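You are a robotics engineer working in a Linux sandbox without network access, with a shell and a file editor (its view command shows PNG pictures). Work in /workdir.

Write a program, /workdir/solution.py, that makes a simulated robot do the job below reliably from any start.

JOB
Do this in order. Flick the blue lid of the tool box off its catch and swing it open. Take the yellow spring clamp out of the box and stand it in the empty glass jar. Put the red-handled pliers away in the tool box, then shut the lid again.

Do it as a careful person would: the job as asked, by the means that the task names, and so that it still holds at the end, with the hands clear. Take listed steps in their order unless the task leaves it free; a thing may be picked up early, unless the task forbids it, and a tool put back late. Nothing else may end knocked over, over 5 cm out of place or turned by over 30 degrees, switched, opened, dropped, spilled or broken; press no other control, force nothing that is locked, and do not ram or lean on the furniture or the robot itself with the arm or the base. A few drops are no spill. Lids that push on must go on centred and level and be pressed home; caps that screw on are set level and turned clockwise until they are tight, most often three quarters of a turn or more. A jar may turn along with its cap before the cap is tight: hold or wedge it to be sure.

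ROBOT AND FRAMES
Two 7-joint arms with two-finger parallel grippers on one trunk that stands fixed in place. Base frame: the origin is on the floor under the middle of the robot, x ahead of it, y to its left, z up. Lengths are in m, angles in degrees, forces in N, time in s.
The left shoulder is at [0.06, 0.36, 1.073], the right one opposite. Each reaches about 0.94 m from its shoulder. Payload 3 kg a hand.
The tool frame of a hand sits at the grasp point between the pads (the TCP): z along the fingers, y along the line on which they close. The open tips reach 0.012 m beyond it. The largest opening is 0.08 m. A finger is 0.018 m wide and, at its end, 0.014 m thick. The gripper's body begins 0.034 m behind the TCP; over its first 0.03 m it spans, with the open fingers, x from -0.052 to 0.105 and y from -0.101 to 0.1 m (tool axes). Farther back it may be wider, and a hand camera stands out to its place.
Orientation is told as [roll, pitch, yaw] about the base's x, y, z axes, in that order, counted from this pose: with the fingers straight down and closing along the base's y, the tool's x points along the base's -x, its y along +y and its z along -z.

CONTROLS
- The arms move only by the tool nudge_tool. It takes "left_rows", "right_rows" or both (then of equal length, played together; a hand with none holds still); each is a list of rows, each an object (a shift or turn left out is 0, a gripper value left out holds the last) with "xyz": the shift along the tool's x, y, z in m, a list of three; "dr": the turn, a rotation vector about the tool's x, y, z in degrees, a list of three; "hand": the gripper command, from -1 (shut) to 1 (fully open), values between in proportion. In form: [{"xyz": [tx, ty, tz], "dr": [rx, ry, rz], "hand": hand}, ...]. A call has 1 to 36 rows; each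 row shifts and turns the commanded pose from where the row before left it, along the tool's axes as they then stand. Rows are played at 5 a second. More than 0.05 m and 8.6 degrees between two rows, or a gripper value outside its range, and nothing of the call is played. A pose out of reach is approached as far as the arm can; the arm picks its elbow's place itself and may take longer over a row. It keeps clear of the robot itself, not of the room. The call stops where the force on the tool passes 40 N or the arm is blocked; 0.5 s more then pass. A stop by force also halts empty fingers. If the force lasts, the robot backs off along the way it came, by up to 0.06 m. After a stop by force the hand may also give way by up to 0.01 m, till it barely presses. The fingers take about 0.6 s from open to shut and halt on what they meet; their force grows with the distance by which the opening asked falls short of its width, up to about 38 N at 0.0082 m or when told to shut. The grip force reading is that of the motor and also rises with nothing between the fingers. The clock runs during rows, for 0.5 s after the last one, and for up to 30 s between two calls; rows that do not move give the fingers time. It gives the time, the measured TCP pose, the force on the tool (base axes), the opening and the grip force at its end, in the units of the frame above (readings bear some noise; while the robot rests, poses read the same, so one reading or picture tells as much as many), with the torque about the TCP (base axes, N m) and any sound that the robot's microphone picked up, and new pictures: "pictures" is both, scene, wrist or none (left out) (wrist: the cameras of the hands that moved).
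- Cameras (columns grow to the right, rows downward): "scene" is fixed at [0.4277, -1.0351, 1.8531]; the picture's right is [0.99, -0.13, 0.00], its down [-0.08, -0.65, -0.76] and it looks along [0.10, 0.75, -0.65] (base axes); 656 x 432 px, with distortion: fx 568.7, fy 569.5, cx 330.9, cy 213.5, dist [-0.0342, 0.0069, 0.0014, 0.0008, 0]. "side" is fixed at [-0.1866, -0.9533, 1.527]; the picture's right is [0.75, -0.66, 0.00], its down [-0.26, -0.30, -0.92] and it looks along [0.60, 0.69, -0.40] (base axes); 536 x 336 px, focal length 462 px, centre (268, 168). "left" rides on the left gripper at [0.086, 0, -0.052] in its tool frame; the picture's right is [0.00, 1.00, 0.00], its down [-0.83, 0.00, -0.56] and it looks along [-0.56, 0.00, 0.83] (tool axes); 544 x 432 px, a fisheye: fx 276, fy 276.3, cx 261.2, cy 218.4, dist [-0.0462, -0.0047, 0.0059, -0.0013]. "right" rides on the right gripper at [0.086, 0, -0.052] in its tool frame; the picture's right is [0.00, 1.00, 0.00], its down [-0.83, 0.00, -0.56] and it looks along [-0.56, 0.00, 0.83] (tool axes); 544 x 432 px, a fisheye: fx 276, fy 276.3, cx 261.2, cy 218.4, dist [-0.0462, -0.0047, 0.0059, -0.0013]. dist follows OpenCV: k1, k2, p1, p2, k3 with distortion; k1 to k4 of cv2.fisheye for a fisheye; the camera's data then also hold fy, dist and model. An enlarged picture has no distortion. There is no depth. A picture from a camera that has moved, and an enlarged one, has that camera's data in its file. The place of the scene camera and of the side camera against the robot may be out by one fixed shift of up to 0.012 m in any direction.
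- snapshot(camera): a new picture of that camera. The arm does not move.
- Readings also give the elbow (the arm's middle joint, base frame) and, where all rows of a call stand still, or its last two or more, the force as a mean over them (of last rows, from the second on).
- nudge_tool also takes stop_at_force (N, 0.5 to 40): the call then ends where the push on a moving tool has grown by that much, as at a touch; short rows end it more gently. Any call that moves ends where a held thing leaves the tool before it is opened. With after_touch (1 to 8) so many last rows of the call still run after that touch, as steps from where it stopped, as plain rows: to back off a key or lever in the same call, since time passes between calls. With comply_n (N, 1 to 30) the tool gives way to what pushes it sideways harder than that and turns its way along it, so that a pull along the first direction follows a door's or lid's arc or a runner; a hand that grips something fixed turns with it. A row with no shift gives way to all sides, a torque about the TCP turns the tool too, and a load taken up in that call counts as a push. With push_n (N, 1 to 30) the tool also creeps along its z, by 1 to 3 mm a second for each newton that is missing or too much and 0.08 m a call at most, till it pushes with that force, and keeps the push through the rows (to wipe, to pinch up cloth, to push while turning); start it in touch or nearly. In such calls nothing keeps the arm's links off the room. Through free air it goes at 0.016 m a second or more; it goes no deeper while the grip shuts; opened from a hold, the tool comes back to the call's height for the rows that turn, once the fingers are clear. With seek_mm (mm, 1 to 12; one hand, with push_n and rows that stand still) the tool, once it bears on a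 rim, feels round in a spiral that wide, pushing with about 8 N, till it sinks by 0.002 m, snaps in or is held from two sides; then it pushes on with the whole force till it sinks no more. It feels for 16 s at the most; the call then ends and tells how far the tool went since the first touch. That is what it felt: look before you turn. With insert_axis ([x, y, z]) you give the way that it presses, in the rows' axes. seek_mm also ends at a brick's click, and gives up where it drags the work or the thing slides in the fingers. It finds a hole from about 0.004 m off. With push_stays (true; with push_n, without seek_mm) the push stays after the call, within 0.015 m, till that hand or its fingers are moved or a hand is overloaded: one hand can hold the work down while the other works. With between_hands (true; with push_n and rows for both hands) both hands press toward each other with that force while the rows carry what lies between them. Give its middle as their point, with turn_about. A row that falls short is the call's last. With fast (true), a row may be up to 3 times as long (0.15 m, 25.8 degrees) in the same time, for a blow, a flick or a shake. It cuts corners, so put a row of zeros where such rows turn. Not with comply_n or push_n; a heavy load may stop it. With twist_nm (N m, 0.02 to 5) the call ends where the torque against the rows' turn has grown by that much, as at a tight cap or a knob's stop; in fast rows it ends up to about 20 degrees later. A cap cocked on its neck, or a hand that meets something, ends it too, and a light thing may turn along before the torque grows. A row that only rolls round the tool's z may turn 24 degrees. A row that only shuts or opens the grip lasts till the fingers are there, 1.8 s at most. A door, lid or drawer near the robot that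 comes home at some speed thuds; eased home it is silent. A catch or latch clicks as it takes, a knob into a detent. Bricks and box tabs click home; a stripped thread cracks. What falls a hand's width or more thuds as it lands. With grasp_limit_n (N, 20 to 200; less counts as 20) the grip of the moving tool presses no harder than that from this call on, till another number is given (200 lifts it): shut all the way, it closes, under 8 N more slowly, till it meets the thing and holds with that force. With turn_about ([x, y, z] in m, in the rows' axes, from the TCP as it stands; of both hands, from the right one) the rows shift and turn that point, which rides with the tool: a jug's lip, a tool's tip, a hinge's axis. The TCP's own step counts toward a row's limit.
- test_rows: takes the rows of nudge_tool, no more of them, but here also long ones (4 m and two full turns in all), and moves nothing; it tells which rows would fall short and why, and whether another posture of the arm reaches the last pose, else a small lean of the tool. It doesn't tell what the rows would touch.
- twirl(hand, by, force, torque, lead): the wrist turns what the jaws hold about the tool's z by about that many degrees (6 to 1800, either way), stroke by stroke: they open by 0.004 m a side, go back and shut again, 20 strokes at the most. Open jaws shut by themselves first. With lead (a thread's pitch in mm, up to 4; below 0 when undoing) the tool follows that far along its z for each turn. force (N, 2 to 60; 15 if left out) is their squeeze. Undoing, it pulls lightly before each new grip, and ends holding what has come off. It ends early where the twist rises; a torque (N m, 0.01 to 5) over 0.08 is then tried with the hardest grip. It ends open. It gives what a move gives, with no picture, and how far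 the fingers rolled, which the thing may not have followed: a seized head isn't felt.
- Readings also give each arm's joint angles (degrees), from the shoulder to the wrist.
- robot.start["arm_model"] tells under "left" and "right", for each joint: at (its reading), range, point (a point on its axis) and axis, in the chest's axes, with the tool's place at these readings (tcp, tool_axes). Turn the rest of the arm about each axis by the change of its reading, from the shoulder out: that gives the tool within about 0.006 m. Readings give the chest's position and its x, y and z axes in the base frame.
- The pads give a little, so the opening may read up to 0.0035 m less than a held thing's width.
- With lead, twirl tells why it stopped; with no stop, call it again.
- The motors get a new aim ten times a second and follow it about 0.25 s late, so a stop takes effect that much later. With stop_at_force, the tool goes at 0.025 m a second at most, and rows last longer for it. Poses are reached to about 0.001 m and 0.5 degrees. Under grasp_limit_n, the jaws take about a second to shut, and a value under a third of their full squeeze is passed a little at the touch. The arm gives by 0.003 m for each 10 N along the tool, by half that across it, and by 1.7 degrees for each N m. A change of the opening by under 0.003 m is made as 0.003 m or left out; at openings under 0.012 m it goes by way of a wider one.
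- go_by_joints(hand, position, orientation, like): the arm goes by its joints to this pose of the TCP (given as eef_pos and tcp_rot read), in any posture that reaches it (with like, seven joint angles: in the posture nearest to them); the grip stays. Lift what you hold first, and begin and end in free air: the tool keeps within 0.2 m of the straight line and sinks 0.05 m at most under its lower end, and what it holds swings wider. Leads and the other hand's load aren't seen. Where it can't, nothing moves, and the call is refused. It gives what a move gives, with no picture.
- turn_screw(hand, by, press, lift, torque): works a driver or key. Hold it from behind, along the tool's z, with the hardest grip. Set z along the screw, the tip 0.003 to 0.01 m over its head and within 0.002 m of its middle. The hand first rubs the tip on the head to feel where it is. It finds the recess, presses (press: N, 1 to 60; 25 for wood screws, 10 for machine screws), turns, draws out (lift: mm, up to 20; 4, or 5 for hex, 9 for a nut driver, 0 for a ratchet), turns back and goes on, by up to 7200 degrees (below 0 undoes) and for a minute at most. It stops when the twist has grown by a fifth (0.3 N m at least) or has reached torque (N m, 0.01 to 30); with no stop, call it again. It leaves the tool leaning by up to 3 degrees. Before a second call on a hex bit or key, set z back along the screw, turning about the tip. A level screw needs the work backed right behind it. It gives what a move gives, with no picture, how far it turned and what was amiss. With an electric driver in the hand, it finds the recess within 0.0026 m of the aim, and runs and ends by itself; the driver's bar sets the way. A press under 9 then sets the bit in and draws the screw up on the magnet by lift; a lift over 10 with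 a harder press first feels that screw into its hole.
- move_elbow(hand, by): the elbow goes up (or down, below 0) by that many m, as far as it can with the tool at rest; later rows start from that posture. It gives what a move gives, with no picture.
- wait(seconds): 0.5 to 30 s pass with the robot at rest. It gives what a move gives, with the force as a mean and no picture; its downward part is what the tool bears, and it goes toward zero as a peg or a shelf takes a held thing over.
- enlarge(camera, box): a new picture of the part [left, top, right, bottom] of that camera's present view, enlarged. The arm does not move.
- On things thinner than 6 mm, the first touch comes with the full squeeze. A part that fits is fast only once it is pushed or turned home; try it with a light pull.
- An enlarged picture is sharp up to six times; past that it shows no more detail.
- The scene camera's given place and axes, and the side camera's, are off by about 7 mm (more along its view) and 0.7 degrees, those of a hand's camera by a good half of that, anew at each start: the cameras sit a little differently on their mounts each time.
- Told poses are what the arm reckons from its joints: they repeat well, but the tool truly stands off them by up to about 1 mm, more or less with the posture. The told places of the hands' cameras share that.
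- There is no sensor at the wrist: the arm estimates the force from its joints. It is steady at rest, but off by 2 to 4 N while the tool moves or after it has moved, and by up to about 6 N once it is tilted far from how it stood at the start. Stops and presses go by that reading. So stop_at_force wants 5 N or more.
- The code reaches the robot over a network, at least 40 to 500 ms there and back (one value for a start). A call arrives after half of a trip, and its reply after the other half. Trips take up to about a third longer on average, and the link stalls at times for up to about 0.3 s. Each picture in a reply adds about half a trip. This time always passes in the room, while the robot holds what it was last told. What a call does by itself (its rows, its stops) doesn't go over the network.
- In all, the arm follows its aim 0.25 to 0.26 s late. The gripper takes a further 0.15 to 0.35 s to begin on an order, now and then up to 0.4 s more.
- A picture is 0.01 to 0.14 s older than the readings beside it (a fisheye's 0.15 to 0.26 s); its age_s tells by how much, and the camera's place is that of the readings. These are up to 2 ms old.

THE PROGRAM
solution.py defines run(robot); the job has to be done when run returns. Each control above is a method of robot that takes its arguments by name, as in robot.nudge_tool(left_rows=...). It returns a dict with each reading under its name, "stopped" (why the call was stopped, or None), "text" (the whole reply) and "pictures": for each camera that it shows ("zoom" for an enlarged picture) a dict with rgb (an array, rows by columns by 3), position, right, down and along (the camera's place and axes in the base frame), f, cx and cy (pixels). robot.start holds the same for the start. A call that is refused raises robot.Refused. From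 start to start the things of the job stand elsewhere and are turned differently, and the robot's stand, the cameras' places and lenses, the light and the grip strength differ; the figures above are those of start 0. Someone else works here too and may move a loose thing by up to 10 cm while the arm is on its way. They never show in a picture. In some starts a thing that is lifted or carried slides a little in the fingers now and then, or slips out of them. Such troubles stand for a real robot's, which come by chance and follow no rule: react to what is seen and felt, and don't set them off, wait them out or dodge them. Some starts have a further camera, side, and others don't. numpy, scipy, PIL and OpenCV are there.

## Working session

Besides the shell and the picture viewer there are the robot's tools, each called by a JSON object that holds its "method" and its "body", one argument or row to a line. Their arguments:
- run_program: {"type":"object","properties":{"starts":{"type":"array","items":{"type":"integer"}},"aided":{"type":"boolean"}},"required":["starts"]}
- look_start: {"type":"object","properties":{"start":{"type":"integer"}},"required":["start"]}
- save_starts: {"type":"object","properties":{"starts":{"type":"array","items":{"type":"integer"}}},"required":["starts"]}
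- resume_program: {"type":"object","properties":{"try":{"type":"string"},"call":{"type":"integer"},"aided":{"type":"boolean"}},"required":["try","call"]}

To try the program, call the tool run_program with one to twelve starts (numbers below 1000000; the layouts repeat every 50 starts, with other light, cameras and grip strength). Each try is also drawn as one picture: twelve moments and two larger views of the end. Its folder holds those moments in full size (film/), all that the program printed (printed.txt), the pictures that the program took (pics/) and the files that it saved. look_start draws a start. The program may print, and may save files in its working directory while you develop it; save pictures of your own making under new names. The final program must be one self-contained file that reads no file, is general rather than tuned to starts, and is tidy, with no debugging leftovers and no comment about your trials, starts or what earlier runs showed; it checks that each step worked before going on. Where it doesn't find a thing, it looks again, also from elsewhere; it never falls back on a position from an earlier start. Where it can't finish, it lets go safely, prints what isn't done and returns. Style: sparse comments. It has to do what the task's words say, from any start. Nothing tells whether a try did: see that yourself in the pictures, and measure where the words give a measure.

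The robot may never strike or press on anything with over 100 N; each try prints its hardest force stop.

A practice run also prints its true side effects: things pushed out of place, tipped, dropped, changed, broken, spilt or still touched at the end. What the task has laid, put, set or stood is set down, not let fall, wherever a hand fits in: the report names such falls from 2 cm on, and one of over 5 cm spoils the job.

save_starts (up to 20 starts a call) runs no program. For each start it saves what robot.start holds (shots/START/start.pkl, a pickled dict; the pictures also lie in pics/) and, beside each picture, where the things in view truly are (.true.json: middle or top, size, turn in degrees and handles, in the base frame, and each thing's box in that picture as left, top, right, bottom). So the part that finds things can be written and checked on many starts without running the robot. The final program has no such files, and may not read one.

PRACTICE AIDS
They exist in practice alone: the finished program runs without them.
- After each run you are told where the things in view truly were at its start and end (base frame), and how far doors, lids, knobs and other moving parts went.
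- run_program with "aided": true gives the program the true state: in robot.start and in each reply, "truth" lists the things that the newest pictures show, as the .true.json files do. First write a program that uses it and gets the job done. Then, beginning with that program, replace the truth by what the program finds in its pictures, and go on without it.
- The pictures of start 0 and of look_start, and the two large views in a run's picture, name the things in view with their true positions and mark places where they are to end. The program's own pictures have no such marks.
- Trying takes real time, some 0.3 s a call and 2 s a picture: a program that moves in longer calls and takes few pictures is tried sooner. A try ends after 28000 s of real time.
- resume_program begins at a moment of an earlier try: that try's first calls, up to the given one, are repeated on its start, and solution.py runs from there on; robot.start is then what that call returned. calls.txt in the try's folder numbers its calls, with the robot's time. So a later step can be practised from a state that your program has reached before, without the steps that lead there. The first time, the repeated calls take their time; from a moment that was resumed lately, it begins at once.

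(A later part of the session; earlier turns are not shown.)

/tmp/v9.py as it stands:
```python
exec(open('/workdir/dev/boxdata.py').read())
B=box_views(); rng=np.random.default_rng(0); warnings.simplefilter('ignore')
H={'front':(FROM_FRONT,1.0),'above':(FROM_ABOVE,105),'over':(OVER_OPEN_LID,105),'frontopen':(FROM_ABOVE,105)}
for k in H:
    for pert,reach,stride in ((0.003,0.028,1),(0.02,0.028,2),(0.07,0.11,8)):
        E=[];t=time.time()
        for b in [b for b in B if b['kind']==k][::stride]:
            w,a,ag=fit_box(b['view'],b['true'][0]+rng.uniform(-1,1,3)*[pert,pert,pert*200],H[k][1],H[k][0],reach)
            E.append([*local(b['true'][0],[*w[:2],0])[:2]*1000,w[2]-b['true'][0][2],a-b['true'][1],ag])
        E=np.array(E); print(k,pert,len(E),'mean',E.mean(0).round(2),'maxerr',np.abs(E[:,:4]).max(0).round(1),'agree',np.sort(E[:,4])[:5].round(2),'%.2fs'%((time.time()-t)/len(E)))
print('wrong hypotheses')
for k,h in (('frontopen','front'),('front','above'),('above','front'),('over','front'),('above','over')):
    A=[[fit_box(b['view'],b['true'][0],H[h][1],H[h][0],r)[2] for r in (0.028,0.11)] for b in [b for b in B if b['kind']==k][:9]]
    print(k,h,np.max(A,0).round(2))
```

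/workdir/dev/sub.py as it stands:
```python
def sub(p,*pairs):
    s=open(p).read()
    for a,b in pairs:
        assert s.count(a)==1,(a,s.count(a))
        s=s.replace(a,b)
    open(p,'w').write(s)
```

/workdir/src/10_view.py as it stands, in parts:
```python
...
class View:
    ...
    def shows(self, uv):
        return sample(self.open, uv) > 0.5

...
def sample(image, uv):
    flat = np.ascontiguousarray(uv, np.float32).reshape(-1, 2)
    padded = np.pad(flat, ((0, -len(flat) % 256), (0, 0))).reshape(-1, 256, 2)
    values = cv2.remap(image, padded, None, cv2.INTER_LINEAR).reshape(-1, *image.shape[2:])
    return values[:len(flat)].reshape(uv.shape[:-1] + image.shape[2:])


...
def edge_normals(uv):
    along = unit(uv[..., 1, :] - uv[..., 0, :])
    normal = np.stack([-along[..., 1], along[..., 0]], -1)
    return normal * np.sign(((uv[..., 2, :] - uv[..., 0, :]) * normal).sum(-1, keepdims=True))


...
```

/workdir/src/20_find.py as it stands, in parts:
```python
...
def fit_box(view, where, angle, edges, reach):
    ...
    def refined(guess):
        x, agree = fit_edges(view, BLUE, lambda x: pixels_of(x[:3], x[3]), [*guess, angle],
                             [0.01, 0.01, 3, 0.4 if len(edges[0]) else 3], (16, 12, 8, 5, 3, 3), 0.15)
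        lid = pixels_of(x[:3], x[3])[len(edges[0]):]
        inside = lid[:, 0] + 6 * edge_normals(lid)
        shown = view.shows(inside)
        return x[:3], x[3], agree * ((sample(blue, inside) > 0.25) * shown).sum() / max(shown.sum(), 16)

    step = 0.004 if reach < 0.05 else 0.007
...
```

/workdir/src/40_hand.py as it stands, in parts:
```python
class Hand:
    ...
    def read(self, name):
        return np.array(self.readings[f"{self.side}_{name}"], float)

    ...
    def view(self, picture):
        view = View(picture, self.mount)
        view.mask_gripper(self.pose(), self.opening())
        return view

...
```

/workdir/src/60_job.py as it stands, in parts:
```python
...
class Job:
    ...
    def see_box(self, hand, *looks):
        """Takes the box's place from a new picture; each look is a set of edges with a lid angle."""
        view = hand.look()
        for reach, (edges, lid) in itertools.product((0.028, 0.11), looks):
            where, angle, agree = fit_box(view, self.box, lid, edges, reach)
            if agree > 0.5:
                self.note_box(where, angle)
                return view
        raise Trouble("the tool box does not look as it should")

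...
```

```bash
cd /workdir && python3 - <<'E'
exec(open('/workdir/dev/sub.py').read())
sub('src/20_find.py',('''        inside = lid[:, 0] + 6 * edge_normals(lid)
        shown = view.shows(inside)
        return x[:3], x[3], agree * ((sample(blue, inside) > 0.25) * shown).sum() / max(shown.sum(), 16)
''','''        inside = lid[:, 0] + 8 * edge_normals(lid)
        shown = view.shows(inside)
        is_blue = ((sample(blue, inside) > 0.13) & shown).sum() > max(shown.sum() / 2, 8)
        return x[:3], x[3], agree * is_blue
'''))
sub('src/60_job.py',('if agree > 0.5:','if agree > 0.42:'))
E
python3 /tmp/v9.py; W=260 dev/tr.sh 031_start6 76 100;  W=260 dev/tr.sh 031_start9 38 58
```

```text
front 0.003 87 mean [ 0.16 -0.13  0.03 -0.02  0.94] maxerr [2.4 2.4 0.9 0.5] agree [0.73 0.77 0.79 0.79 0.8 ] 0.04s
front 0.02 44 mean [ 0.16 -0.16  0.05 -0.01  0.95] maxerr [2.4 2.4 0.5 0.5] agree [0.79 0.8  0.8  0.8  0.86] 0.04s
front 0.07 11 mean [ 0.32 -0.28  0.05  0.04  0.93] maxerr [1.3 2.4 0.5 0.3] agree [0.8  0.82 0.86 0.88 0.93] 0.50s
above 0.003 67 mean [0.07 0.57 0.09 0.83 0.78] maxerr [10.9  4.6  6.   1.6] agree [0.28 0.64 0.64 0.64 0.66] 0.07s
above 0.02 34 mean [-0.16  0.62  0.19  0.82  0.79] maxerr [2.8 4.7 0.7 1.6] agree [0.64 0.64 0.64 0.66 0.68] 0.07s
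above 0.07 9 mean [-0.22  0.84  0.14  0.71  0.77] maxerr [1.  2.2 0.7 1.5] agree [0.64 0.64 0.73 0.73 0.76] 0.77s
over 0.003 39 mean [-0.11  0.54 -0.07 -0.    0.89] maxerr [5.4 2.2 0.5 1.8] agree [0.74 0.75 0.79 0.81 0.81] 0.05s
over 0.02 20 mean [-0.16  0.31 -0.   -0.01  0.87] maxerr [5.3 1.8 0.5 1.7] agree [0.77 0.78 0.81 0.81 0.81] 0.05s
over 0.07 5 mean [-0.34  0.02 -0.05  0.07  0.91] maxerr [2.7 0.8 0.4 0.8] agree [0.85 0.85 0.9  0.96 1.  ] 0.58s
frontopen 0.003 9 mean [ 0.55  1.86  0.2  -0.02  0.55] maxerr [1.4 3.6 0.5 0.1] agree [0.51 0.52 0.54 0.54 0.56] 0.05s
frontopen 0.02 5 mean [ 0.37  1.83  0.2  -0.01  0.55] maxerr [1.4 3.7 0.4 0. ] agree [0.51 0.54 0.54 0.57 0.58] 0.05s
frontopen 0.07 2 mean [ 1.04  0.94  0.36 -0.05  0.57] maxerr [1.8 1.6 0.4 0.1] agree [0.55 0.58] 0.67s
wrong hypotheses
frontopen front [0. 0.]
front above [0.26 0.26]
above front [0. 0.]
over front [0. 0.]
above over [0.   0.49]
[76] nudge left t=132.3 [0.5905, 0.3577, 0.8388] [0.1, 19.2, -2.6] F [-2.1, 1.6, -1.8] op 0.0479 22.5 q [9, 27, -9, 116, 4, 57, -5] stopped in row 29 (left hand): the force on the tool changed by as much as was asked; the commanded pose now lies on the row's l
[77] nudge left t=134.1 [0.5906, 0.3577, 0.8389] [0.1, 19.2, -2.6] F [-2.2, 1.6, 0.1] op 0.0636 0.0 q [9, 27, -9, 116, 4, 57, -5]
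[78] nudge left t=136.6 [0.5905, 0.3582, 0.9742] [-0.2, 18.6, -2.7] F [1.0, 0.2, -2.2] op 0.0636 0.1 q [10, 14, -10, 113, 2, 72, -4]
== locate
[79] nudge left t=138.6 [0.5669, 0.3789, 1.1194] [-0.1, 0.0, 0.2] F [1.6, -0.6, 0.4] op 0.0636 0.0 q [9, -9, -10, 122, -2, 68, -1]
 travel left [ 10. -9. -11. 121. -2. 68. -0.] True
[80] look left pliers: [0.583, 0.351, 0.828] yaw=1.0 tilt=1 foot=[0.818, 0.837]
 > find_lying 20 ['pliers'] (([0.5844, 0.3619, 1.5 ]), (0.96525574))
== hover
[81] nudge left t=141.2 [0.5837, 0.3619, 0.9743] [-0.4, -0.2, 1.2] F [0.7, -0.2, 0.6] op 0.0636 0.2 q [9, 3, -9, 130, 1, 47, 0]
 travel left [ 9. 3. -10. 130. 1. 47. 1.] True
[82] nudge left t=142.6 [0.5832, 0.3624, 0.9738] [-0.4, -0.1, 1.7] F [-0.5, 0.6, 0.1] op 0.0796 0.1 q [9, 3, -10, 130, 1, 46, 0]
[83] look left 
 > find_lying 21 ['pliers'] (([0.5866, 0.3598, 0.75 ]), (0.97733986))
[84] nudge left t=144.2 [0.5857, 0.3594, 0.8835] [0.0, -0.2, 0.7] F [0.3, -1.1, 1.9] op 0.0796 0.0 q [9, 14, -8, 132, 4, 34, -2]
[85] look left 
 > find_lying 22 ['pliers'] (([0.5877, 0.3595, 0.75 ]), (0.9708587))
[86] nudge left t=145.4 [0.5869, 0.3591, 0.8613] [0.0, -0.2, 0.8] F [-1.0, -0.9, 2.5] op 0.0796 0.0 q [8, 16, -8, 132, 4, 31, -2]
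[87] nudge left t=147.2 [0.587, 0.3588, 0.8331] [0.0, -0.2, 0.7] F [-0.8, 1.2, -0.8] op 0.0796 0.1 q [8, 20, -7, 132, 5, 28, -3]
[88] nudge left t=149.0 [0.5869, 0.3589, 0.8331] [-0.2, -0.1, 0.7] F [-1.5, 0.2, -1.6] op 0.0483 24.5 q [8, 20, -7, 132, 6, 28, -3]
[89] nudge left t=150.9 [0.5865, 0.3601, 0.9184] [0.1, 0.1, 0.8] F [-0.4, -1.1, -0.6] op 0.0 16.8 q [9, 9, -8, 132, 2, 39, -1] stopped in row 7 (left hand): the held thing left the tool
Trying to put the pliers in the box: the pliers slipped out of the fingers.
== stow_pliers
== locate
[90] nudge left t=153.4 [0.5673, 0.3778, 1.1199] [0.0, -0.2, 0.3] F [1.0, -2.5, 1.0] op 0.0 18.0 q [7, -9, -9, 122, -2, 67, -1]
 travel left [ 8. -9. -10. 121. -2. 68. -1.] True
[91] look left pliers: [0.588, 0.353, 0.828] yaw=6.0 tilt=1 foot=[0.818, 0.837]
 > find_lying 23 ['pliers'] (([0.5875, 0.3632, 5.75 ]), (0.96646154))
== hover
[92] nudge left t=156.1 [0.5873, 0.3634, 0.9737] [-0.3, 0.1, 5.7] F [1.3, 2.0, 2.5] op 0.0 16.6 q [8, 4, -8, 129, 1, 47, 4]
 travel left [ 8. 4. -8. 129. 1. 47. 5.] True
[93] nudge left t=157.7 [0.5873, 0.3636, 0.9736] [-0.3, 0.0, 5.7] F [0.2, 1.4, 1.7] op 0.0799 0.1 q [8, 4, -8, 129, 1, 47, 4]
[94] look left 
 > find_lying 24 ['pliers'] (([0.5902, 0.3628, 6.5 ]), (0.9822384))
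[95] nudge left t=159.3 [0.5902, 0.3624, 0.8845] [0.1, 0.0, 6.7] F [-0.2, 1.4, 2.5] op 0.0799 0.1 q [7, 14, -8, 131, 3, 35, 4]
[96] look left 
 > find_lying 25 ['pliers'] (([0.591, 0.363, 5.75 ]), (0.9769474))
[97] nudge left t=160.5 [0.5906, 0.3629, 0.862] [0.1, 0.0, 5.7] F [2.2, 1.4, 1.3] op 0.0799 0.1 q [7, 17, -7, 131, 4, 32, 3]
[98] nudge left t=162.3 [0.5913, 0.3624, 0.8335] [0.1, 0.0, 5.8] F [1.6, 1.8, 1.4] op 0.0799 0.0 q [6, 21, -6, 131, 4, 28, 2]
[99] nudge left t=164.2 [0.5913, 0.3624, 0.8336] [0.1, 0.0, 5.8] F [1.3, 1.6, 1.9] op 0.0483 24.1 q [6, 21, -6, 131, 4, 28, 2]
[100] nudge left t=166.7 [0.591, 0.3626, 0.9733] [0.2, 0.0, 5.8] F [2.0, 0.2, -1.7] op 0.0483 25.0 q [7, 4, -8, 129, 1, 47, 5]
[38] nudge right t=70.3 [0.6938, 0.0781, 1.0804] [0.0, -10.0, 12.7] F [0.4, 0.0, -0.9] op 0.0684 9.3 q [26, 38, 15, 65, -14, 69, 28]
== aim_at_jar
[39] nudge right t=75.1 [0.6397, -0.3901, 1.1008] [-0.1, -24.9, 45.3] F [1.9, -1.0, -0.5] op 0.0684 8.6 q [-11, -3, 4, 122, 27, 48, -69]
 travel right [-14. -3. 7. 122. 27. 48. -69.] True
[40] look right clamp: [0.645, -0.415, 1.059] yaw=-126.0 tilt=57 foot=[0.987, 1.13]
 > find_held 11 ['clamp'] (([ 0.0043, -0.0008, 0.0108]), ([-26.9489, -0.505 , -0.0779]), (0.8572564665900336))
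 > fit_clamp 11 [] (([0.0058, 0.0004, 0.0165]), ([-31.2334, -0.1753, -0.1155]), (0.8125))
 > find_jar 11 [] (([ 0.5526, -0.3027]), (0.07667961574736096))
[41] nudge right t=77.4 [0.5461, -0.3109, 1.0796] [0.2, -58.9, 44.9] F [4.0, -1.1, 1.8] op 0.0684 8.6 q [-2, -20, 1, 149, 88, 39, -115]
[42] look right clamp: [0.571, -0.317, 1.037] yaw=-35.0 tilt=91 foot=[0.959, 1.114]
 > find_held 12 ['clamp'] (([0.0032, 0.0004, 0.0116]), ([-25.9831, 0.0024, -0.0989]), (0.9079403390460544))
 > fit_clamp 12 [] (([0.0055, 0.0001, 0.0173]), ([-32.2465, -0.3774, -0.0981]), (0.7916666666666666))
 > find_jar 12 [] (([ 0.5516, -0.3005]), (0.0761141335522687))
 > jar_has_moved 12 [] False
[43] nudge right t=78.4 [0.5456, -0.3114, 1.0643] [0.2, -57.7, 44.8] F [2.2, -0.5, 2.4] op 0.0684 8.5 q [-2, -19, 2, 150, 89, 38, -117]
[44] nudge right t=79.8 [0.5458, -0.3108, 1.0463] [0.2, -57.6, 44.8] F [4.3, -0.3, 2.5] op 0.0684 8.9 q [-2, -16, 1, 150, 92, 38, -121]
[45] look right clamp: [0.57, -0.318, 1.003] yaw=-50.0 tilt=90 foot=[0.926, 1.08]
 > find_held 13 ['clamp'] (([0.0028, 0.0001, 0.0121]), ([-25.9958, 0.1767, -0.0564]), (0.8807197444068061))
 > fit_clamp 13 [] (([0.0054, 0.0003, 0.0173]), ([-32.0627, -0.0956, -0.0374]), (0.7986111111111112))
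 > find_jar 13 [] (([ 0.5504, -0.3007]), (0.05915541215376421))
 > jar_has_moved 13 [] False
== stand_clamp
[46] nudge right t=83.3 [0.5455, -0.3105, 0.9828] [0.3, -57.6, 44.7] F [2.3, -0.5, 3.5] op 0.0684 9.0 q [-2, -8, 1, 150, 102, 39, -134]
[47] nudge right t=84.9 [0.5457, -0.3106, 0.9823] [0.1, -58.1, 44.8] F [3.1, -1.8, 4.5] op 0.0542 30.2 q [-2, -8, 1, 150, 103, 39, -135]
[48] nudge right t=86.4 [0.5454, -0.3113, 0.9615] [0.1, -58.1, 44.9] F [3.9, -0.5, 3.0] op 0.0542 29.6 q [-2, -4, 0, 149, 106, 40, -139]
[49] nudge right t=90.8 [0.5455, -0.311, 0.9613] [0.1, -58.0, 44.9] F [4.7, -0.6, 2.1] op 0.0795 0.1 q [-2, -4, 1, 149, 106, 40, -139]
[50] nudge right t=92.2 [0.5456, -0.3109, 0.9783] [0.1, -57.9, 44.9] F [4.0, -0.7, -1.7] op 0.08 1.4 q [-2, -7, 1, 150, 103, 39, -136]
[51] nudge right t=94.2 [0.5459, -0.3107, 0.9793] [0.5, -57.9, 44.6] F [3.6, -0.3, 2.8] op 0.0548 30.3 q [-2, -7, 1, 150, 103, 39, -135]
[52] nudge right t=95.6 [0.5458, -0.3115, 0.9639] [0.5, -58.0, 44.6] F [3.9, -0.3, 3.1] op 0.0548 29.7 q [-2, -5, 0, 149, 105, 40, -138]
[53] nudge right t=99.0 [0.5457, -0.3111, 0.9634] [0.0, -58.0, 45.2] F [3.1, -0.2, 3.6] op 0.08 0.0 q [-2, -5, 0, 149, 105, 40, -139]
[54] nudge right t=100.3 [0.5064, -0.3494, 0.9749] [0.0, -58.1, 45.1] F [4.3, 0.3, 3.7] op 0.08 0.1 q [-6, -12, -3, 156, 97, 43, -136]
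[55] look right clamp: [0.563, -0.319, 0.908] yaw=-88.0 tilt=85 foot=[0.83, 0.986]; jar: [0.549, -0.303, 0.876] yaw=-24.0 tilt=0 foot=[0.82, 0.932]
 > standing_match 14 [] 0.55609727
[56] nudge right t=102.9 [0.5061, -0.3501, 1.0956] [0.0, -58.0, 45.1] F [2.8, -0.8, 2.3] op 0.08 0.2 q [-7, -29, -2, 155, 78, 44, -110]
== stow_pliers
== locate
[57] nudge right t=105.8 [0.3402, -0.4005, 1.3304] [-0.2, -0.1, 44.6] F [-2.0, -0.8, 0.8] op 0.08 0.0 q [-27, -44, 10, 118, 7, 105, -63]
 travel right [-24. -44. 8. 118. 6. 105. -62.] True
[58] nudge left t=108.2 [0.5603, 0.3778, 1.1194] [0.0, 0.1, -0.3] F [-0.2, 1.6, -1.2] op 0.0798 0.0 q [-20, -10, 16, 123, 3, 68, -5]
 travel left [-22. -11. 19. 122. 4. 68. -5.] True
```

```bash
cd /workdir; ls; wc -l src/*.py; cat dev/build.sh; cat src/60_job.py
```

```text
dev
pics
runs
shots
solution.py
src
start0
  103 src/00_head.py
  166 src/10_view.py
  259 src/20_find.py
   89 src/30_arm.py
  133 src/40_hand.py
  166 src/50_plan.py
  580 src/60_job.py
 1496 total
#!/bin/bash
cd /workdir
cat src/[0-8]*.py > solution.py
if [ "$1" != final ]; then cat dev/hooks.py >> solution.py; [ -n "$1" ] && cat "$1" >> solution.py; fi
python -c "import ast;ast.parse(open('solution.py').read())" && wc -l solution.py
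# ---------------------------------------------------------------- the job

FACING = np.array([[0.0, 0.0, 1.0], [0.0, -1.0, 0.0], [1.0, 0.0, 0.0]])
FLIPPED = np.diag([1.0, -1.0, -1.0])
AJAR, HALF_OPEN = 2.2, 60.0
LID_ROOM = -0.014
AT_LID = {"touch": ("box",), "skip": ("lid",)}
# The hand's pitch with the lid shut and with it open, and how little each pair is liked.
PITCHES = {(shut, wide): abs(shut) / 10 + abs(wide - 47) / 25 for shut in (0, -15, -28) for wide in (16, 31, 47, 63)}
# Lifted by its handles, the clamp sags to about this angle.
CLAMP_SAG = 25.0
# Places along the counter to look down from; 0 is over the box.
STATIONS = (-0.38, -0.52, -0.26, 0.0, 0.38, 0.26, 0.5)


def hand_pose(thing, seat):
    """The hand's pose that brings a thing, seated so in it, to the pose given."""
    axes = thing[1] @ seat[1].T
    return thing[0] - axes @ seat[0], axes


def spots_on(where, xs, ys):
    return place(where, lattice(np.arange(*xs, 0.004), np.arange(*ys, 0.004), [0]))[:, :2]


class Job:
    def __init__(self, robot):
        self.robot = robot
        readings = dict(robot.start)
        self.hands = [Hand(robot, readings, side) for side in HANDS]
        self.planner = Planner(self.hands)
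        self.room = self.box = self.home = self.jar = None
        self.lid = 0.0
        self.clamp_taken = self.pliers_laid = False
        self.look_first = {CLAMP: 0.0, PLIERS: 0.38}

    # -- moving about

    def holder(self):
        return next((hand for hand in self.hands if hand.held), None)

    def reach(self, ways, hand=None, **options):
        """Brings a hand to the start of the best of the ways, with the other arm out of the way."""
        hand = hand or self.holder() or self.planner.best_hand(ways, **options)
        for other in self.hands:
            if other is not hand:
                self.park(other)
        hand.parked = False
        way = self.planner.bring(hand, ways, **options)
        if "opening" in options:
            hand.set_opening(options["opening"])
        return hand, way

    def park(self, hand):
        if hand.parked:
            return
        side = 1 if hand.side == "left" else -1
        ways = [Way([(spot, rot("z", yaw) @ FINGERS_DOWN)], -8 * np.linalg.norm(spot[:2] - self.box[:2]))
                for spot in lattice([0.34, 0.42, 0.5], side * np.array([0.2, 0.3, 0.4]), [1.2, 1.33])
                for yaw in (-45, 0, 45)]
        self.planner.bring(hand, ways)
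        hand.parked = True

    # -- looking

    def note_room(self, where):
        self.room = np.array(where)
        for name, blocks in (("counter", COUNTER), ("furniture", FURNITURE)):
            self.planner.put(name, blocks, pose_at(where, np.zeros(3), np.eye(3)))

    def note_box(self, where, lid):
        self.box, self.lid = np.array(where), lid
        self.planner.put("box", BOX_WALLS, pose_at(where, np.zeros(3), np.eye(3)))
        self.planner.put("lid", LID, pose_at(where, HINGE, rot("y", lid)))

    def note_jar(self, spot, blocks=JAR):
        self.jar = spot
        self.planner.put("jar", blocks, pose_at([*spot, self.room[2]], np.zeros(3), np.eye(3)))

    def counter_spots(self):
        spots = spots_on(self.room, (-0.19, 0.14), (-0.76, 0.76))
        return spots[(np.abs(local(self.box, at_height(spots, 0))[:, :2]) > [0.108, 0.2]).any(1)]

    def see_box(self, hand, *looks):
        """Takes the box's place from a new picture; each look is a set of edges with a lid angle."""
        view = hand.look()
        for reach, (edges, lid) in itertools.product((0.028, 0.11), looks):
            where, angle, agree = fit_box(view, self.box, lid, edges, reach)
            if agree > 0.42:
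                self.note_box(where, angle)
                return view
        raise Trouble("the tool box does not look as it should")

    def see_jar(self, view):
        spots = self.counter_spots()
        spots = spots[self.planner.distances(at_height(spots, 0.85), ("box", "furniture")) > 0.03]
        if self.jar is not None:
            spots = spots[np.linalg.norm(spots - self.jar, axis=1) < 0.16]
        spot, match = find_jar(view, spots, 0.004)
        return spot if match > 0.03 else None

    def see_tool(self, view, tool, floor):
        spots = spots_on(self.box, (-0.095, 0.095), (-0.19, 0.19)) if floor == BOX_FLOOR else self.counter_spots()
        where, match = find_lying(view, tool, floor, spots)
        if match < 0.5:
            return None
        self.look_first[tool] = local(self.room, [*where[:2], 0])[1]
        return where

    def see_held(self, hand):
        view = hand.look()
        seat, match = find_held(view, hand.held, hand.pose(), hand.seat)
        if hand.held is CLAMP and match > 0.35:
            seat, match = fit_clamp(view, hand.pose(), seat)
        if match < 0.35:
            name = hand.held.name
            hand.move(shifted(hand.aim, 0.03 * UP))
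            self.lay_on_counter(hand)
            raise Trouble(f"the {name} sat askew in the fingers")
        hand.seat = seat
        return view

    def look_into_box(self, hand=None):
        ways = [Way([pose_at(self.box, [-0.005, 0, z], rot("y", -lean) @ FINGERS_DOWN)], lean / 20 + 10 * abs(z - 1.06))
                for z in (1.04, 1.06, 1.09) for lean in (0, 15)]
        hand, _ = self.reach(ways, hand)
        return self.see_box(hand, (FROM_ABOVE, WIDE_OPEN))

    def look_at_counter(self, y):
        """A picture from above this station along the counter, or None if no hand gets there."""
        ways = [Way([pose_at(self.room, [x, y, 1.12], rot("z", yaw) @ rot("y", -lean) @ FINGERS_DOWN)],
                    abs(yaw) / 60 + lean / 30) for x in (-0.12, -0.06) for yaw in span(90, 45) for lean in (0, 20, 40)]
        try:
            return self.reach(ways)[0].look()
        except OutOfReach:
            return None

    def locate_jar(self):
        self.jar = None
        self.planner.put("jar", JAR_UNSEEN, pose_at(self.room, np.zeros(3), np.eye(3)))
        for view in filter(None, map(self.look_at_counter, filter(None, STATIONS))):
            spot = self.see_jar(view)
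            if spot is not None:
                return self.note_jar(spot)
        raise Trouble("the jar cannot be found")

    def locate(self, tool, hand=None):
        """Where the tool lies, and on which floor."""
        first = self.look_first[tool] if abs(self.look_first[tool]) > 0.2 else 0.0
        for y in sorted(STATIONS, key=lambda station: abs(station - first)):
            view = self.look_at_counter(y) if y else self.look_into_box(hand)
            for floor in (TABLE_Z,) if y else (BOX_FLOOR, TABLE_Z):
                where = view and self.see_tool(view, tool, floor)
                if where is not None:
                    return where, floor
        raise Trouble(f"the {tool.name} cannot be found")

    def survey(self):
        for turn in (0, 35, -70, 35):
            for hand in self.hands if turn else ():
                hand.move((hand.aim[0], rot("z", turn) @ hand.aim[1]))
            views = [hand.look() for hand in self.hands]
            where, match = find_shut_box(views)
            if match > 0.3:
                break
        else:
            raise Trouble("the tool box is not in sight")
        self.note_room(where)
        self.note_box(where, 0.0)
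        spot = self.see_jar(views[0])
        self.locate_jar() if spot is None else self.note_jar(spot)

    # -- the lid

    def facing(self, x, z, pitch=0.0):
        return pose_at(self.box, [x, 0, z], rot("y", pitch) @ FACING)

    def front_pose(self):
        return self.facing(-0.19, 0.965)

    def flick_poses(self):
        return [self.facing(-0.135, 0.885), self.facing(-0.114, 0.885), self.facing(-0.112, 0.975)]

    def tab_pose(self, angle, pitches, off=0.0, where=None):
        """The pose that pinches the tab by its ends with the lid at this angle, or stands so far off it."""
        axes = rot("y", pitches[0] + (pitches[1] - pitches[0]) * angle / WIDE_OPEN) @ FACING
        point = on_lid(TAB - [off, 0, 0], angle) - axes @ [-0.0055, 0, 0.008]
        return pose_at(self.box if where is None else where, point, axes)

    def over_lid_pose(self, pitches):
        return shifted(self.tab_pose(WIDE_OPEN, pitches, 0.025), rot("z", self.box[2]) @ [-0.055, 0, 0])

    def swing_poses(self, start, end, pitches, low_place, high_place):
        """The tab's arc; the box is slid from one place to the other while the lid is low."""
        return [self.tab_pose(angle, pitches, where=low_place + (high_place - low_place) * np.clip((angle - 3) / 9, 0, 1))
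                for angle in np.linspace(start, end, 36)]

    def roomy_place(self):
        """Where the box has to stand for its lid to open without meeting what is behind it."""
        pull = min(0.0, LID_ROOM - local(self.room, [*self.box[:2], 0])[0])
        return np.append(place(self.box, [pull, 0, 0])[:2], self.box[2])

    def home_place(self):
        return self.box + np.append(np.clip(self.home[:2] - self.box[:2], -0.03, 0.03), 0)

    def opening_poses(self, pitches):
        return self.swing_poses(AJAR, WIDE_OPEN - 1, pitches, self.box, self.roomy_place())

    def closing_poses(self, pitches):
        return self.swing_poses(self.lid, 3, pitches, self.home_place(), self.box)

    def see_front(self, hand):
        self.see_box(hand, (FROM_FRONT, 1.0), (FROM_ABOVE, WIDE_OPEN))

    def latched(self, hand):
        return self.lid < hand.shut_lid_angle + AJAR / 2

    def face_box(self, to_open=False):
        """Looks at the catch from in front; if to open it, from a posture that will do for flick and swing."""
        for _ in range(3):
            before, flick = self.box, [self.front_pose(), *self.flick_poses()]
            if to_open:
                ways = [Way(flick + self.opening_poses(pitches), cost) for pitches, cost in PITCHES.items()] + [Way(flick, 8.0)]
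            else:
                ways = [Way(flick[:1])] + [Way([self.facing(-0.165, 0.955, pitch)], 1.0) for pitch in (0, -15, -28)]
            hand, _ = self.reach(ways, opening=0.0, **AT_LID)
            self.see_front(hand)
            if np.linalg.norm(self.box[:2] - before[:2]) < 0.03:
                break
        return hand

    def flick(self, hand, stroke):
        before, under, above = self.flick_poses()
        hand.move(before, step=0.02)
        hand.move(under, step=0.005)
        with hand.leaving_by(self.facing(-0.146, 0.93), self.front_pose()):
            rise = under[1].T @ (above[0] - under[0])
            count = round(np.linalg.norm(rise) / stroke)
            hand.aim = above
            hand.play([{"xyz": (rise / count).tolist()}] * count, fast=True)
            hand.follow([self.facing(-0.1145, 0.958), self.facing(-0.116, 0.93)], step=0.005, stop_at_force=15)
        self.see_front(hand)

    @contextmanager
    def pinching_tab(self, hand, angle, pitches):
        hand.move(self.tab_pose(angle, pitches, 0.025))
        try:
            hand.feel(self.tab_pose(angle, pitches), 10)
            if not 0.066 < hand.grip(0.0) < 0.074:
                raise Trouble("the fingers missed the lid's tab")
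            yield
        finally:
            hand.grip(FULL_OPENING)
            hand.follow([shifted(hand.aim, 0.025 * unit(hand.aim[0] - place(self.box, HINGE)))], step=0.01)

    def raise_lid(self):
        ways = [Way([self.tab_pose(AJAR, pitches, 0.045), *self.opening_poses(pitches), self.over_lid_pose(pitches)], cost, pitches)
                for pitches, cost in PITCHES.items()]
        hand, way = self.reach(ways, opening=FULL_OPENING, **AT_LID)
        self.see_box(hand, (FROM_FRONT, AJAR))
        with self.pinching_tab(hand, AJAR, way.note):
            hand.check(hand.follow(self.opening_poses(way.note), step=0.02))
            self.note_box(self.roomy_place(), WIDE_OPEN)
        hand.move(self.over_lid_pose(way.note))
        self.see_box(hand, (OVER_OPEN_LID, WIDE_OPEN))

    def open_lid(self):
        self.note_box(self.box, 0.0)
        hand = self.face_box(to_open=True)
        if self.home is None:
            self.home = self.box
            self.lid = hand.shut_lid_angle = np.clip(self.lid, -0.6, 0.6)
            if np.linalg.norm(self.box[:2] - self.room[:2]) < 0.03:
                self.note_room(self.box)
        for stroke in (0.045, 0.09, 0.09):
            if self.latched(hand):
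                self.flick(hand, stroke)
        if self.latched(hand):
            raise Trouble("the lid stays on its catch")
        if self.lid < HALF_OPEN:
            self.raise_lid()

    def lower_lid(self):
        ways = [Way([self.over_lid_pose(pitches), *self.closing_poses(pitches)], cost, pitches) for pitches, cost in PITCHES.items()]
        hand, way = self.reach(ways, opening=FULL_OPENING, **AT_LID)
        self.see_box(hand, (OVER_OPEN_LID, WIDE_OPEN))
        with self.pinching_tab(hand, self.lid, way.note):
            hand.check(hand.follow(self.closing_poses(way.note), step=0.02))
            self.note_box(self.home_place(), AJAR)
            for angle in (1.5, 0.5, -0.5, -1.3, -2.1):
                if hand.heard("click") or hand.follow([self.tab_pose(angle, way.note)], step=0.002):
                    break
            hand.follow([self.tab_pose(0.5, way.note)], step=0.002)

    def press_lid(self):
        ways = [Way([self.facing(-0.07, z, pitch) for z in (1.06, 0.99)], (90 - pitch) / 30) for pitch in (45, 60, 75, 90)]
        hand, way = self.reach(ways, opening=0.0, touch=("lid",))
        with hand.leaving_by(way.poses[0]):
            hand.follow(way.poses[1:], step=0.003, stop_at_force=35)

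    def shut_lid(self):
        try:
            self.lower_lid() if self.lid > HALF_OPEN else self.press_lid()
        finally:
            self.note_box(self.box, AJAR)
            hand = self.face_box()
        if not self.latched(hand):
            raise Trouble("the lid has not latched")

    # -- taking and leaving things

    def grasp_ways(self, tool, where, floor):
        sides, skews = ((0,), (0,)) if tool is CLAMP else ((0, 180), (0, -10, 10))
        slants = [*itertools.product(skews, span(20, 5)), *itertools.product((0,), (-44, -36, -28, 28, 36, 44))]
        ways = []
        for side, (skew, lean), more in itertools.product(sides, slants, (0, 15)):
            flat = rot("z", where[2] + skew)
            axes, raised = (flat @ rot("y", a) @ rot("z", side) @ FLIPPED for a in (lean, lean + np.copysign(more, lean)))
            lowest = 0.012 * np.cos(np.radians(lean)) + 0.009 * abs(np.sin(np.radians(lean)))
            grasp = np.array([*where[:2], floor + max(lowest + 0.002, tool.thickness / 2 + 0.0045)]), axes
            hanging = flat @ rot("y", CLAMP_SAG if tool is CLAMP else 0)
            seat = axes.T @ UP * (floor + tool.thickness / 2 - grasp[0][2]), axes.T @ hanging
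            # The clamp's handles flare: the fingers come down where it is narrower and slide back.
            landing = shifted(grasp, flat[:, 0] * (0.007 if tool is CLAMP else 0.0))
            ways.append(Way([backed((grasp[0], raised), 0.14), shifted(grasp, 0.05 * UP), landing, grasp],
                            (abs(lean) + abs(skew) + more / 3) / 6 + (side != sides[-1]), seat))
        return ways

    def hook_ways(self, where):
        """Ways to draw a tool toward free room, with the fingers set in line between its handles."""
        free = place(self.room, [-0.06, 0.38 * np.sign(local(self.room, [*where[:2], 0])[1]), 0])
        away = np.sign(local(where, free)[1])
        ways = []
        for lean, side in itertools.product((0, 12, 24), (90, -90)):
            axes = rot("x", -away * lean) @ rot("z", side) @ FLIPPED
            start, end = (pose_at(where, [-0.045, away * y, TABLE_Z + 0.016], axes) for y in (0, 0.09))
            ways.append(Way([backed(start, 0.16), backed(start, 0.11), start, end, backed(end, 0.14)], lean / 8))
        return ways

    def hover(self, tool, where, floor, ways_to, hand, opening):
        """Comes down over the tool in two stages, following it if it has been moved."""
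        for _ in range(4):
            chosen, way = self.reach(ways_to(where), hand, opening=opening)
            for stage in (0, 1):
                if stage:
                    chosen.move(way.poses[1])
                before, where = where, self.see_tool(chosen.look(), tool, floor)
                if where is None or np.linalg.norm(where[:2] - before[:2]) > 0.008 or abs(wrap(where[2] - before[2])) > 5:
                    break
                way.poses = [pose_at(where, local(before, p), rot("z", -before[2]) @ axes) for p, axes in way.poses]
            else:
                return chosen, way
            chosen.move(way.poses[0])
            if where is None:
                raise Trouble(f"the {tool.name} went out of sight")
        raise Trouble(f"the {tool.name} would not stay put")

    def take(self, tool, where, floor, hand):
        hand, way = self.hover(tool, where, floor, lambda seen: self.grasp_ways(tool, seen, floor), hand, FULL_OPENING)
        top, low, landing, grasp = way.poses
        with hand.leaving_by(low, top):
            hand.move(shifted(landing, 0.028 * UP), step=0.015)
            if hand.feel(landing, 12) > 0.005:
                raise Trouble(f"the fingers landed on the {tool.name}")
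            if tool is CLAMP:
                hand.follow([grasp], step=0.003)
            hand.grip(*tool.closing)
            if not hand.grips_something() or abs(hand.opening() - tool.width) > 0.007:
                hand.grip(FULL_OPENING)
                raise Trouble(f"the fingers missed the {tool.name}")
            hand.held, hand.seat = tool, way.note
        self.see_held(hand)
        return hand

    def draw_aside(self, tool, where):
        hand, way = self.hover(tool, where, TABLE_Z, self.hook_ways, None, 0.02)
        start, end = way.poses[2:4]
        hand.move(backed(start, 0.025), step=0.015)
        if hand.feel(start, 10) < 0.005:
            hand.follow([end], step=0.005, stop_at_force=15)
        hand.move(backed(hand.aim, 0.14))

    def pick_up(self, tool, hand=None):
        """Finds the tool and takes it, first making room round it if need be; None if it is stuck in the box."""
        for _ in range(4):
            where, floor = self.locate(tool, hand)
            if tool is PLIERS and floor == BOX_FLOOR and self.pliers_laid:
                return None
            try:
                return self.take(tool, where, floor, hand)
            except OutOfReach:
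                if floor == BOX_FLOOR:
                    return None
                self.draw_aside(tool, where)
        raise Trouble(f"no hand fits round the {tool.name}")

    def lay_down(self, hand, way):
        top, down = way.poses
        with hand.leaving_by(top):
            left = hand.feel(shifted(down, -0.003 * UP), 9)
            hand.check(None)
            if left > 0.02:
                raise Trouble(f"the {hand.held.name} met something on the way down")
            hand.release(hand.opening() + 0.016)

    def lay_on_counter(self, hand):
        ways = []
        for x, y, yaw in lattice([-0.08, -0.04], [-0.46, -0.36, 0.36, 0.42], np.arange(0, 360, 30)):
            where = np.array([*place(self.room, [x, y, 0])[:2], self.room[2] + yaw])
            down = hand_pose(pose_at(where, (TABLE_Z + hand.held.thickness / 2) * UP, np.eye(3)), hand.seat)
            by_jar = self.jar is not None and np.linalg.norm(self.jar - where[:2]) < 0.17
            by_pliers = hand.held is CLAMP and y > 0
            ways.append(Way([shifted(down, 0.14 * UP), down], 20 * (by_jar or by_pliers) + 4 * (y < 0), y))
        way = self.reach(ways, hand)[1]
        self.look_first[hand.held] = way.note
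        self.lay_down(hand, way)

    # -- the clamp

    def over_jar(self, seat, heading, tip_z):
        axes = rot("z", heading) @ STANDING
        return hand_pose((np.array([*self.jar, tip_z]) - axes @ CLAMP_TIP, axes), seat)

    def jar_ways(self, seat):
        ways = []
        for heading, side in itertools.product(self.room[2] + span(120, 15), (-1, 1)):
            watch = pose_at([*self.jar, heading], [0.0, 0.125 * side, 1.1], rot("y", -25) @ FINGERS_DOWN)
            down = [self.over_jar(seat, heading, z) for z in (JAR_RIM + 0.02, JAR_FLOOR + 0.008)]
            ways.append(Way([watch, *down, shifted(down[1], rot("z", heading) @ [-0.05, 0, 0])], 0, heading))
        return ways

    def clamp_stands(self):
        ways = [Way([pose_at([*self.jar, heading], [-0.07, 0, 1.03], rot("y", -55) @ FINGERS_DOWN)])
                for heading in self.room[2] + span(60, 15)]
        return standing_match(self.reach(ways)[0].look(), self.jar) > 0.2

    def take_clamp(self):
        hand = self.planner.best_hand(self.jar_ways((np.zeros(3), rot("y", -CLAMP_SAG) @ FLIPPED)), skip=("jar",))
        if self.pick_up(CLAMP, hand) is None:
            raise Trouble("no hand fits round the clamp")
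        self.clamp_taken = True
        hand.move(shifted(hand.aim, (1.08 - hand.aim[0][2]) * UP), step=0.02)
        return hand

    def dip(self, hand, heading):
        """Lowers the pads into the mouth; False if the clamp or the jar is not where it should be."""
        def at(height):
            return self.over_jar(hand.seat, heading, JAR_RIM + height)

        hand.move(at(0.025), step=0.02, turn=5)
        if jar_has_moved(self.see_held(hand), self.jar):
            return False
        hand.move(at(0.01))
        left = hand.feel(at(-0.008), 8)
        hand.check(None)
        return left < 0.004 and not jar_has_moved(self.see_held(hand), self.jar) and apart(hand.aim, at(-0.008)) < 0.012

    def aim_at_jar(self, hand):
        """Brings the clamp's pads into the jar's mouth; gives the hand's heading."""
        for _ in range(6):
            heading = self.reach(self.jar_ways(hand.seat), hand, skip=("jar",))[1].note
            before, spot = self.jar, self.see_jar(self.see_held(hand))
            if spot is None:
                self.locate_jar()
                continue
            self.note_jar(spot)
            if np.linalg.norm(spot - before) < 0.02:
                if self.dip(hand, heading):
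                    return heading
                hand.move(shifted(hand.aim, 0.05 * UP))
        raise Trouble("the clamp cannot be lined up with the jar")

    def stand_clamp(self, hand, heading):
        above, mouth, through, deep = (self.over_jar(hand.seat, heading, z)
                                       for z in (JAR_RIM + 0.02, JAR_RIM - 0.012, 0.86, JAR_FLOOR + 0.011))
        left = hand.feel(through, 8, by=[mouth])
        hand.check(None)
        if left > 0.008:
            hand.move(above, step=0.01)
            raise Trouble("the clamp does not go into the jar")
        # Its handles are wider than the mouth: squeezed, and taken higher a second time, they let it down to the floor.
        hand.grip(0.0)
        hand.feel(deep, 8)
        hand.release(FULL_OPENING)
        with hand.leaving_by(shifted(deep, rot("z", heading) @ [-0.055, 0, 0.014])):
            hand.follow([shifted(deep, 0.018 * UP)], step=0.006)
            hand.grip(0.0)
            hand.feel(shifted(deep, 0.002 * UP), 7)
            hand.release(FULL_OPENING)
        self.note_jar(self.jar, JAR + CLAMP_IN_JAR)
        with hand.leaving_by(shifted(hand.aim, 0.12 * UP)):
            if standing_match(hand.look(), self.jar) < 0.2:
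                raise Trouble("the clamp does not stand in the jar")

    def move_clamp(self):
        if self.jar is None:
            self.locate_jar()
        hand = self.holder()
        if hand is None and self.clamp_taken and self.clamp_stands():
            return self.note_jar(self.jar, JAR + CLAMP_IN_JAR)
        hand = hand or self.take_clamp()
        self.stand_clamp(hand, self.aim_at_jar(hand))

    # -- the pliers

    def stowing_ways(self, seat):
        """The hand fits the box only when turned well across it."""
        ways = []
        for turn, half, x in itertools.product((-50, -42, -34, 34, 42, 50), (0, 180), span(0.028, 0.004)):
            down = hand_pose(pose_at(self.box, [x, 0, BOX_FLOOR + PLIERS.thickness / 2], rot("z", turn + half)), seat)
            ways.append(Way([shifted(down, 0.19 * UP), down]))
        return ways

    def aim_at_box(self, hand):
        """Brings the pliers over their place in the box; None if the hand won't fit as they sit in it."""
        self.look_into_box(hand)
        for _ in range(3):
            try:
                way = self.reach(self.stowing_ways(hand.seat), hand, margin=0.005)[1]
            except OutOfReach:
                break
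            before = hand.seat
            self.see_held(hand)
            if apart(before, hand.seat) < 0.016:
                return way
        return None

    def stow_pliers(self):
        for _ in range(3):
            hand = self.holder() or self.pick_up(PLIERS)
            if hand is None:
                return
            way = self.aim_at_box(hand)
            if way is None:
                self.lay_on_counter(hand)
                continue
            self.lay_down(hand, way)
            self.pliers_laid = True
            if self.see_tool(hand.look(), PLIERS, BOX_FLOOR) is not None:
                return
        raise Trouble("the pliers cannot be brought into the box")

    # -- ending

    def let_go(self):
        hand = self.holder()
        with suppress(Trouble):
            if hand:
                self.lay_on_counter(hand)
        if hand and hand.held:
            hand.feel(shifted(hand.aim, (TABLE_Z + 0.012 - hand.aim[0][2]) * UP), 8)
            hand.release(FULL_OPENING)
            hand.follow([backed(hand.aim, 0.12)], step=0.015, stop_at_force=15)

    def stand_clear(self):
        for hand in self.hands if self.box is not None else ():
            with suppress(Trouble):
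                self.park(hand)


def attempt(name, step):
    for _ in range(6):
        try:
            step()
            return True
        except Trouble as trouble:
            print(f"Trying to {name}: {trouble}.")
    return False


def run(robot):
    job = Job(robot)
    steps = [("find the tool box and the jar", job.survey), ("open the lid", job.open_lid),
             ("stand the clamp in the jar", job.move_clamp), ("put the pliers in the box", job.stow_pliers),
             ("shut the lid", job.shut_lid)]
    while steps and attempt(*steps[0]):
        steps.pop(0)
    job.let_go()
    job.stand_clear()
    print("Not done: " + ", ".join(name for name, _ in steps) + "." if steps else "Done.")
```

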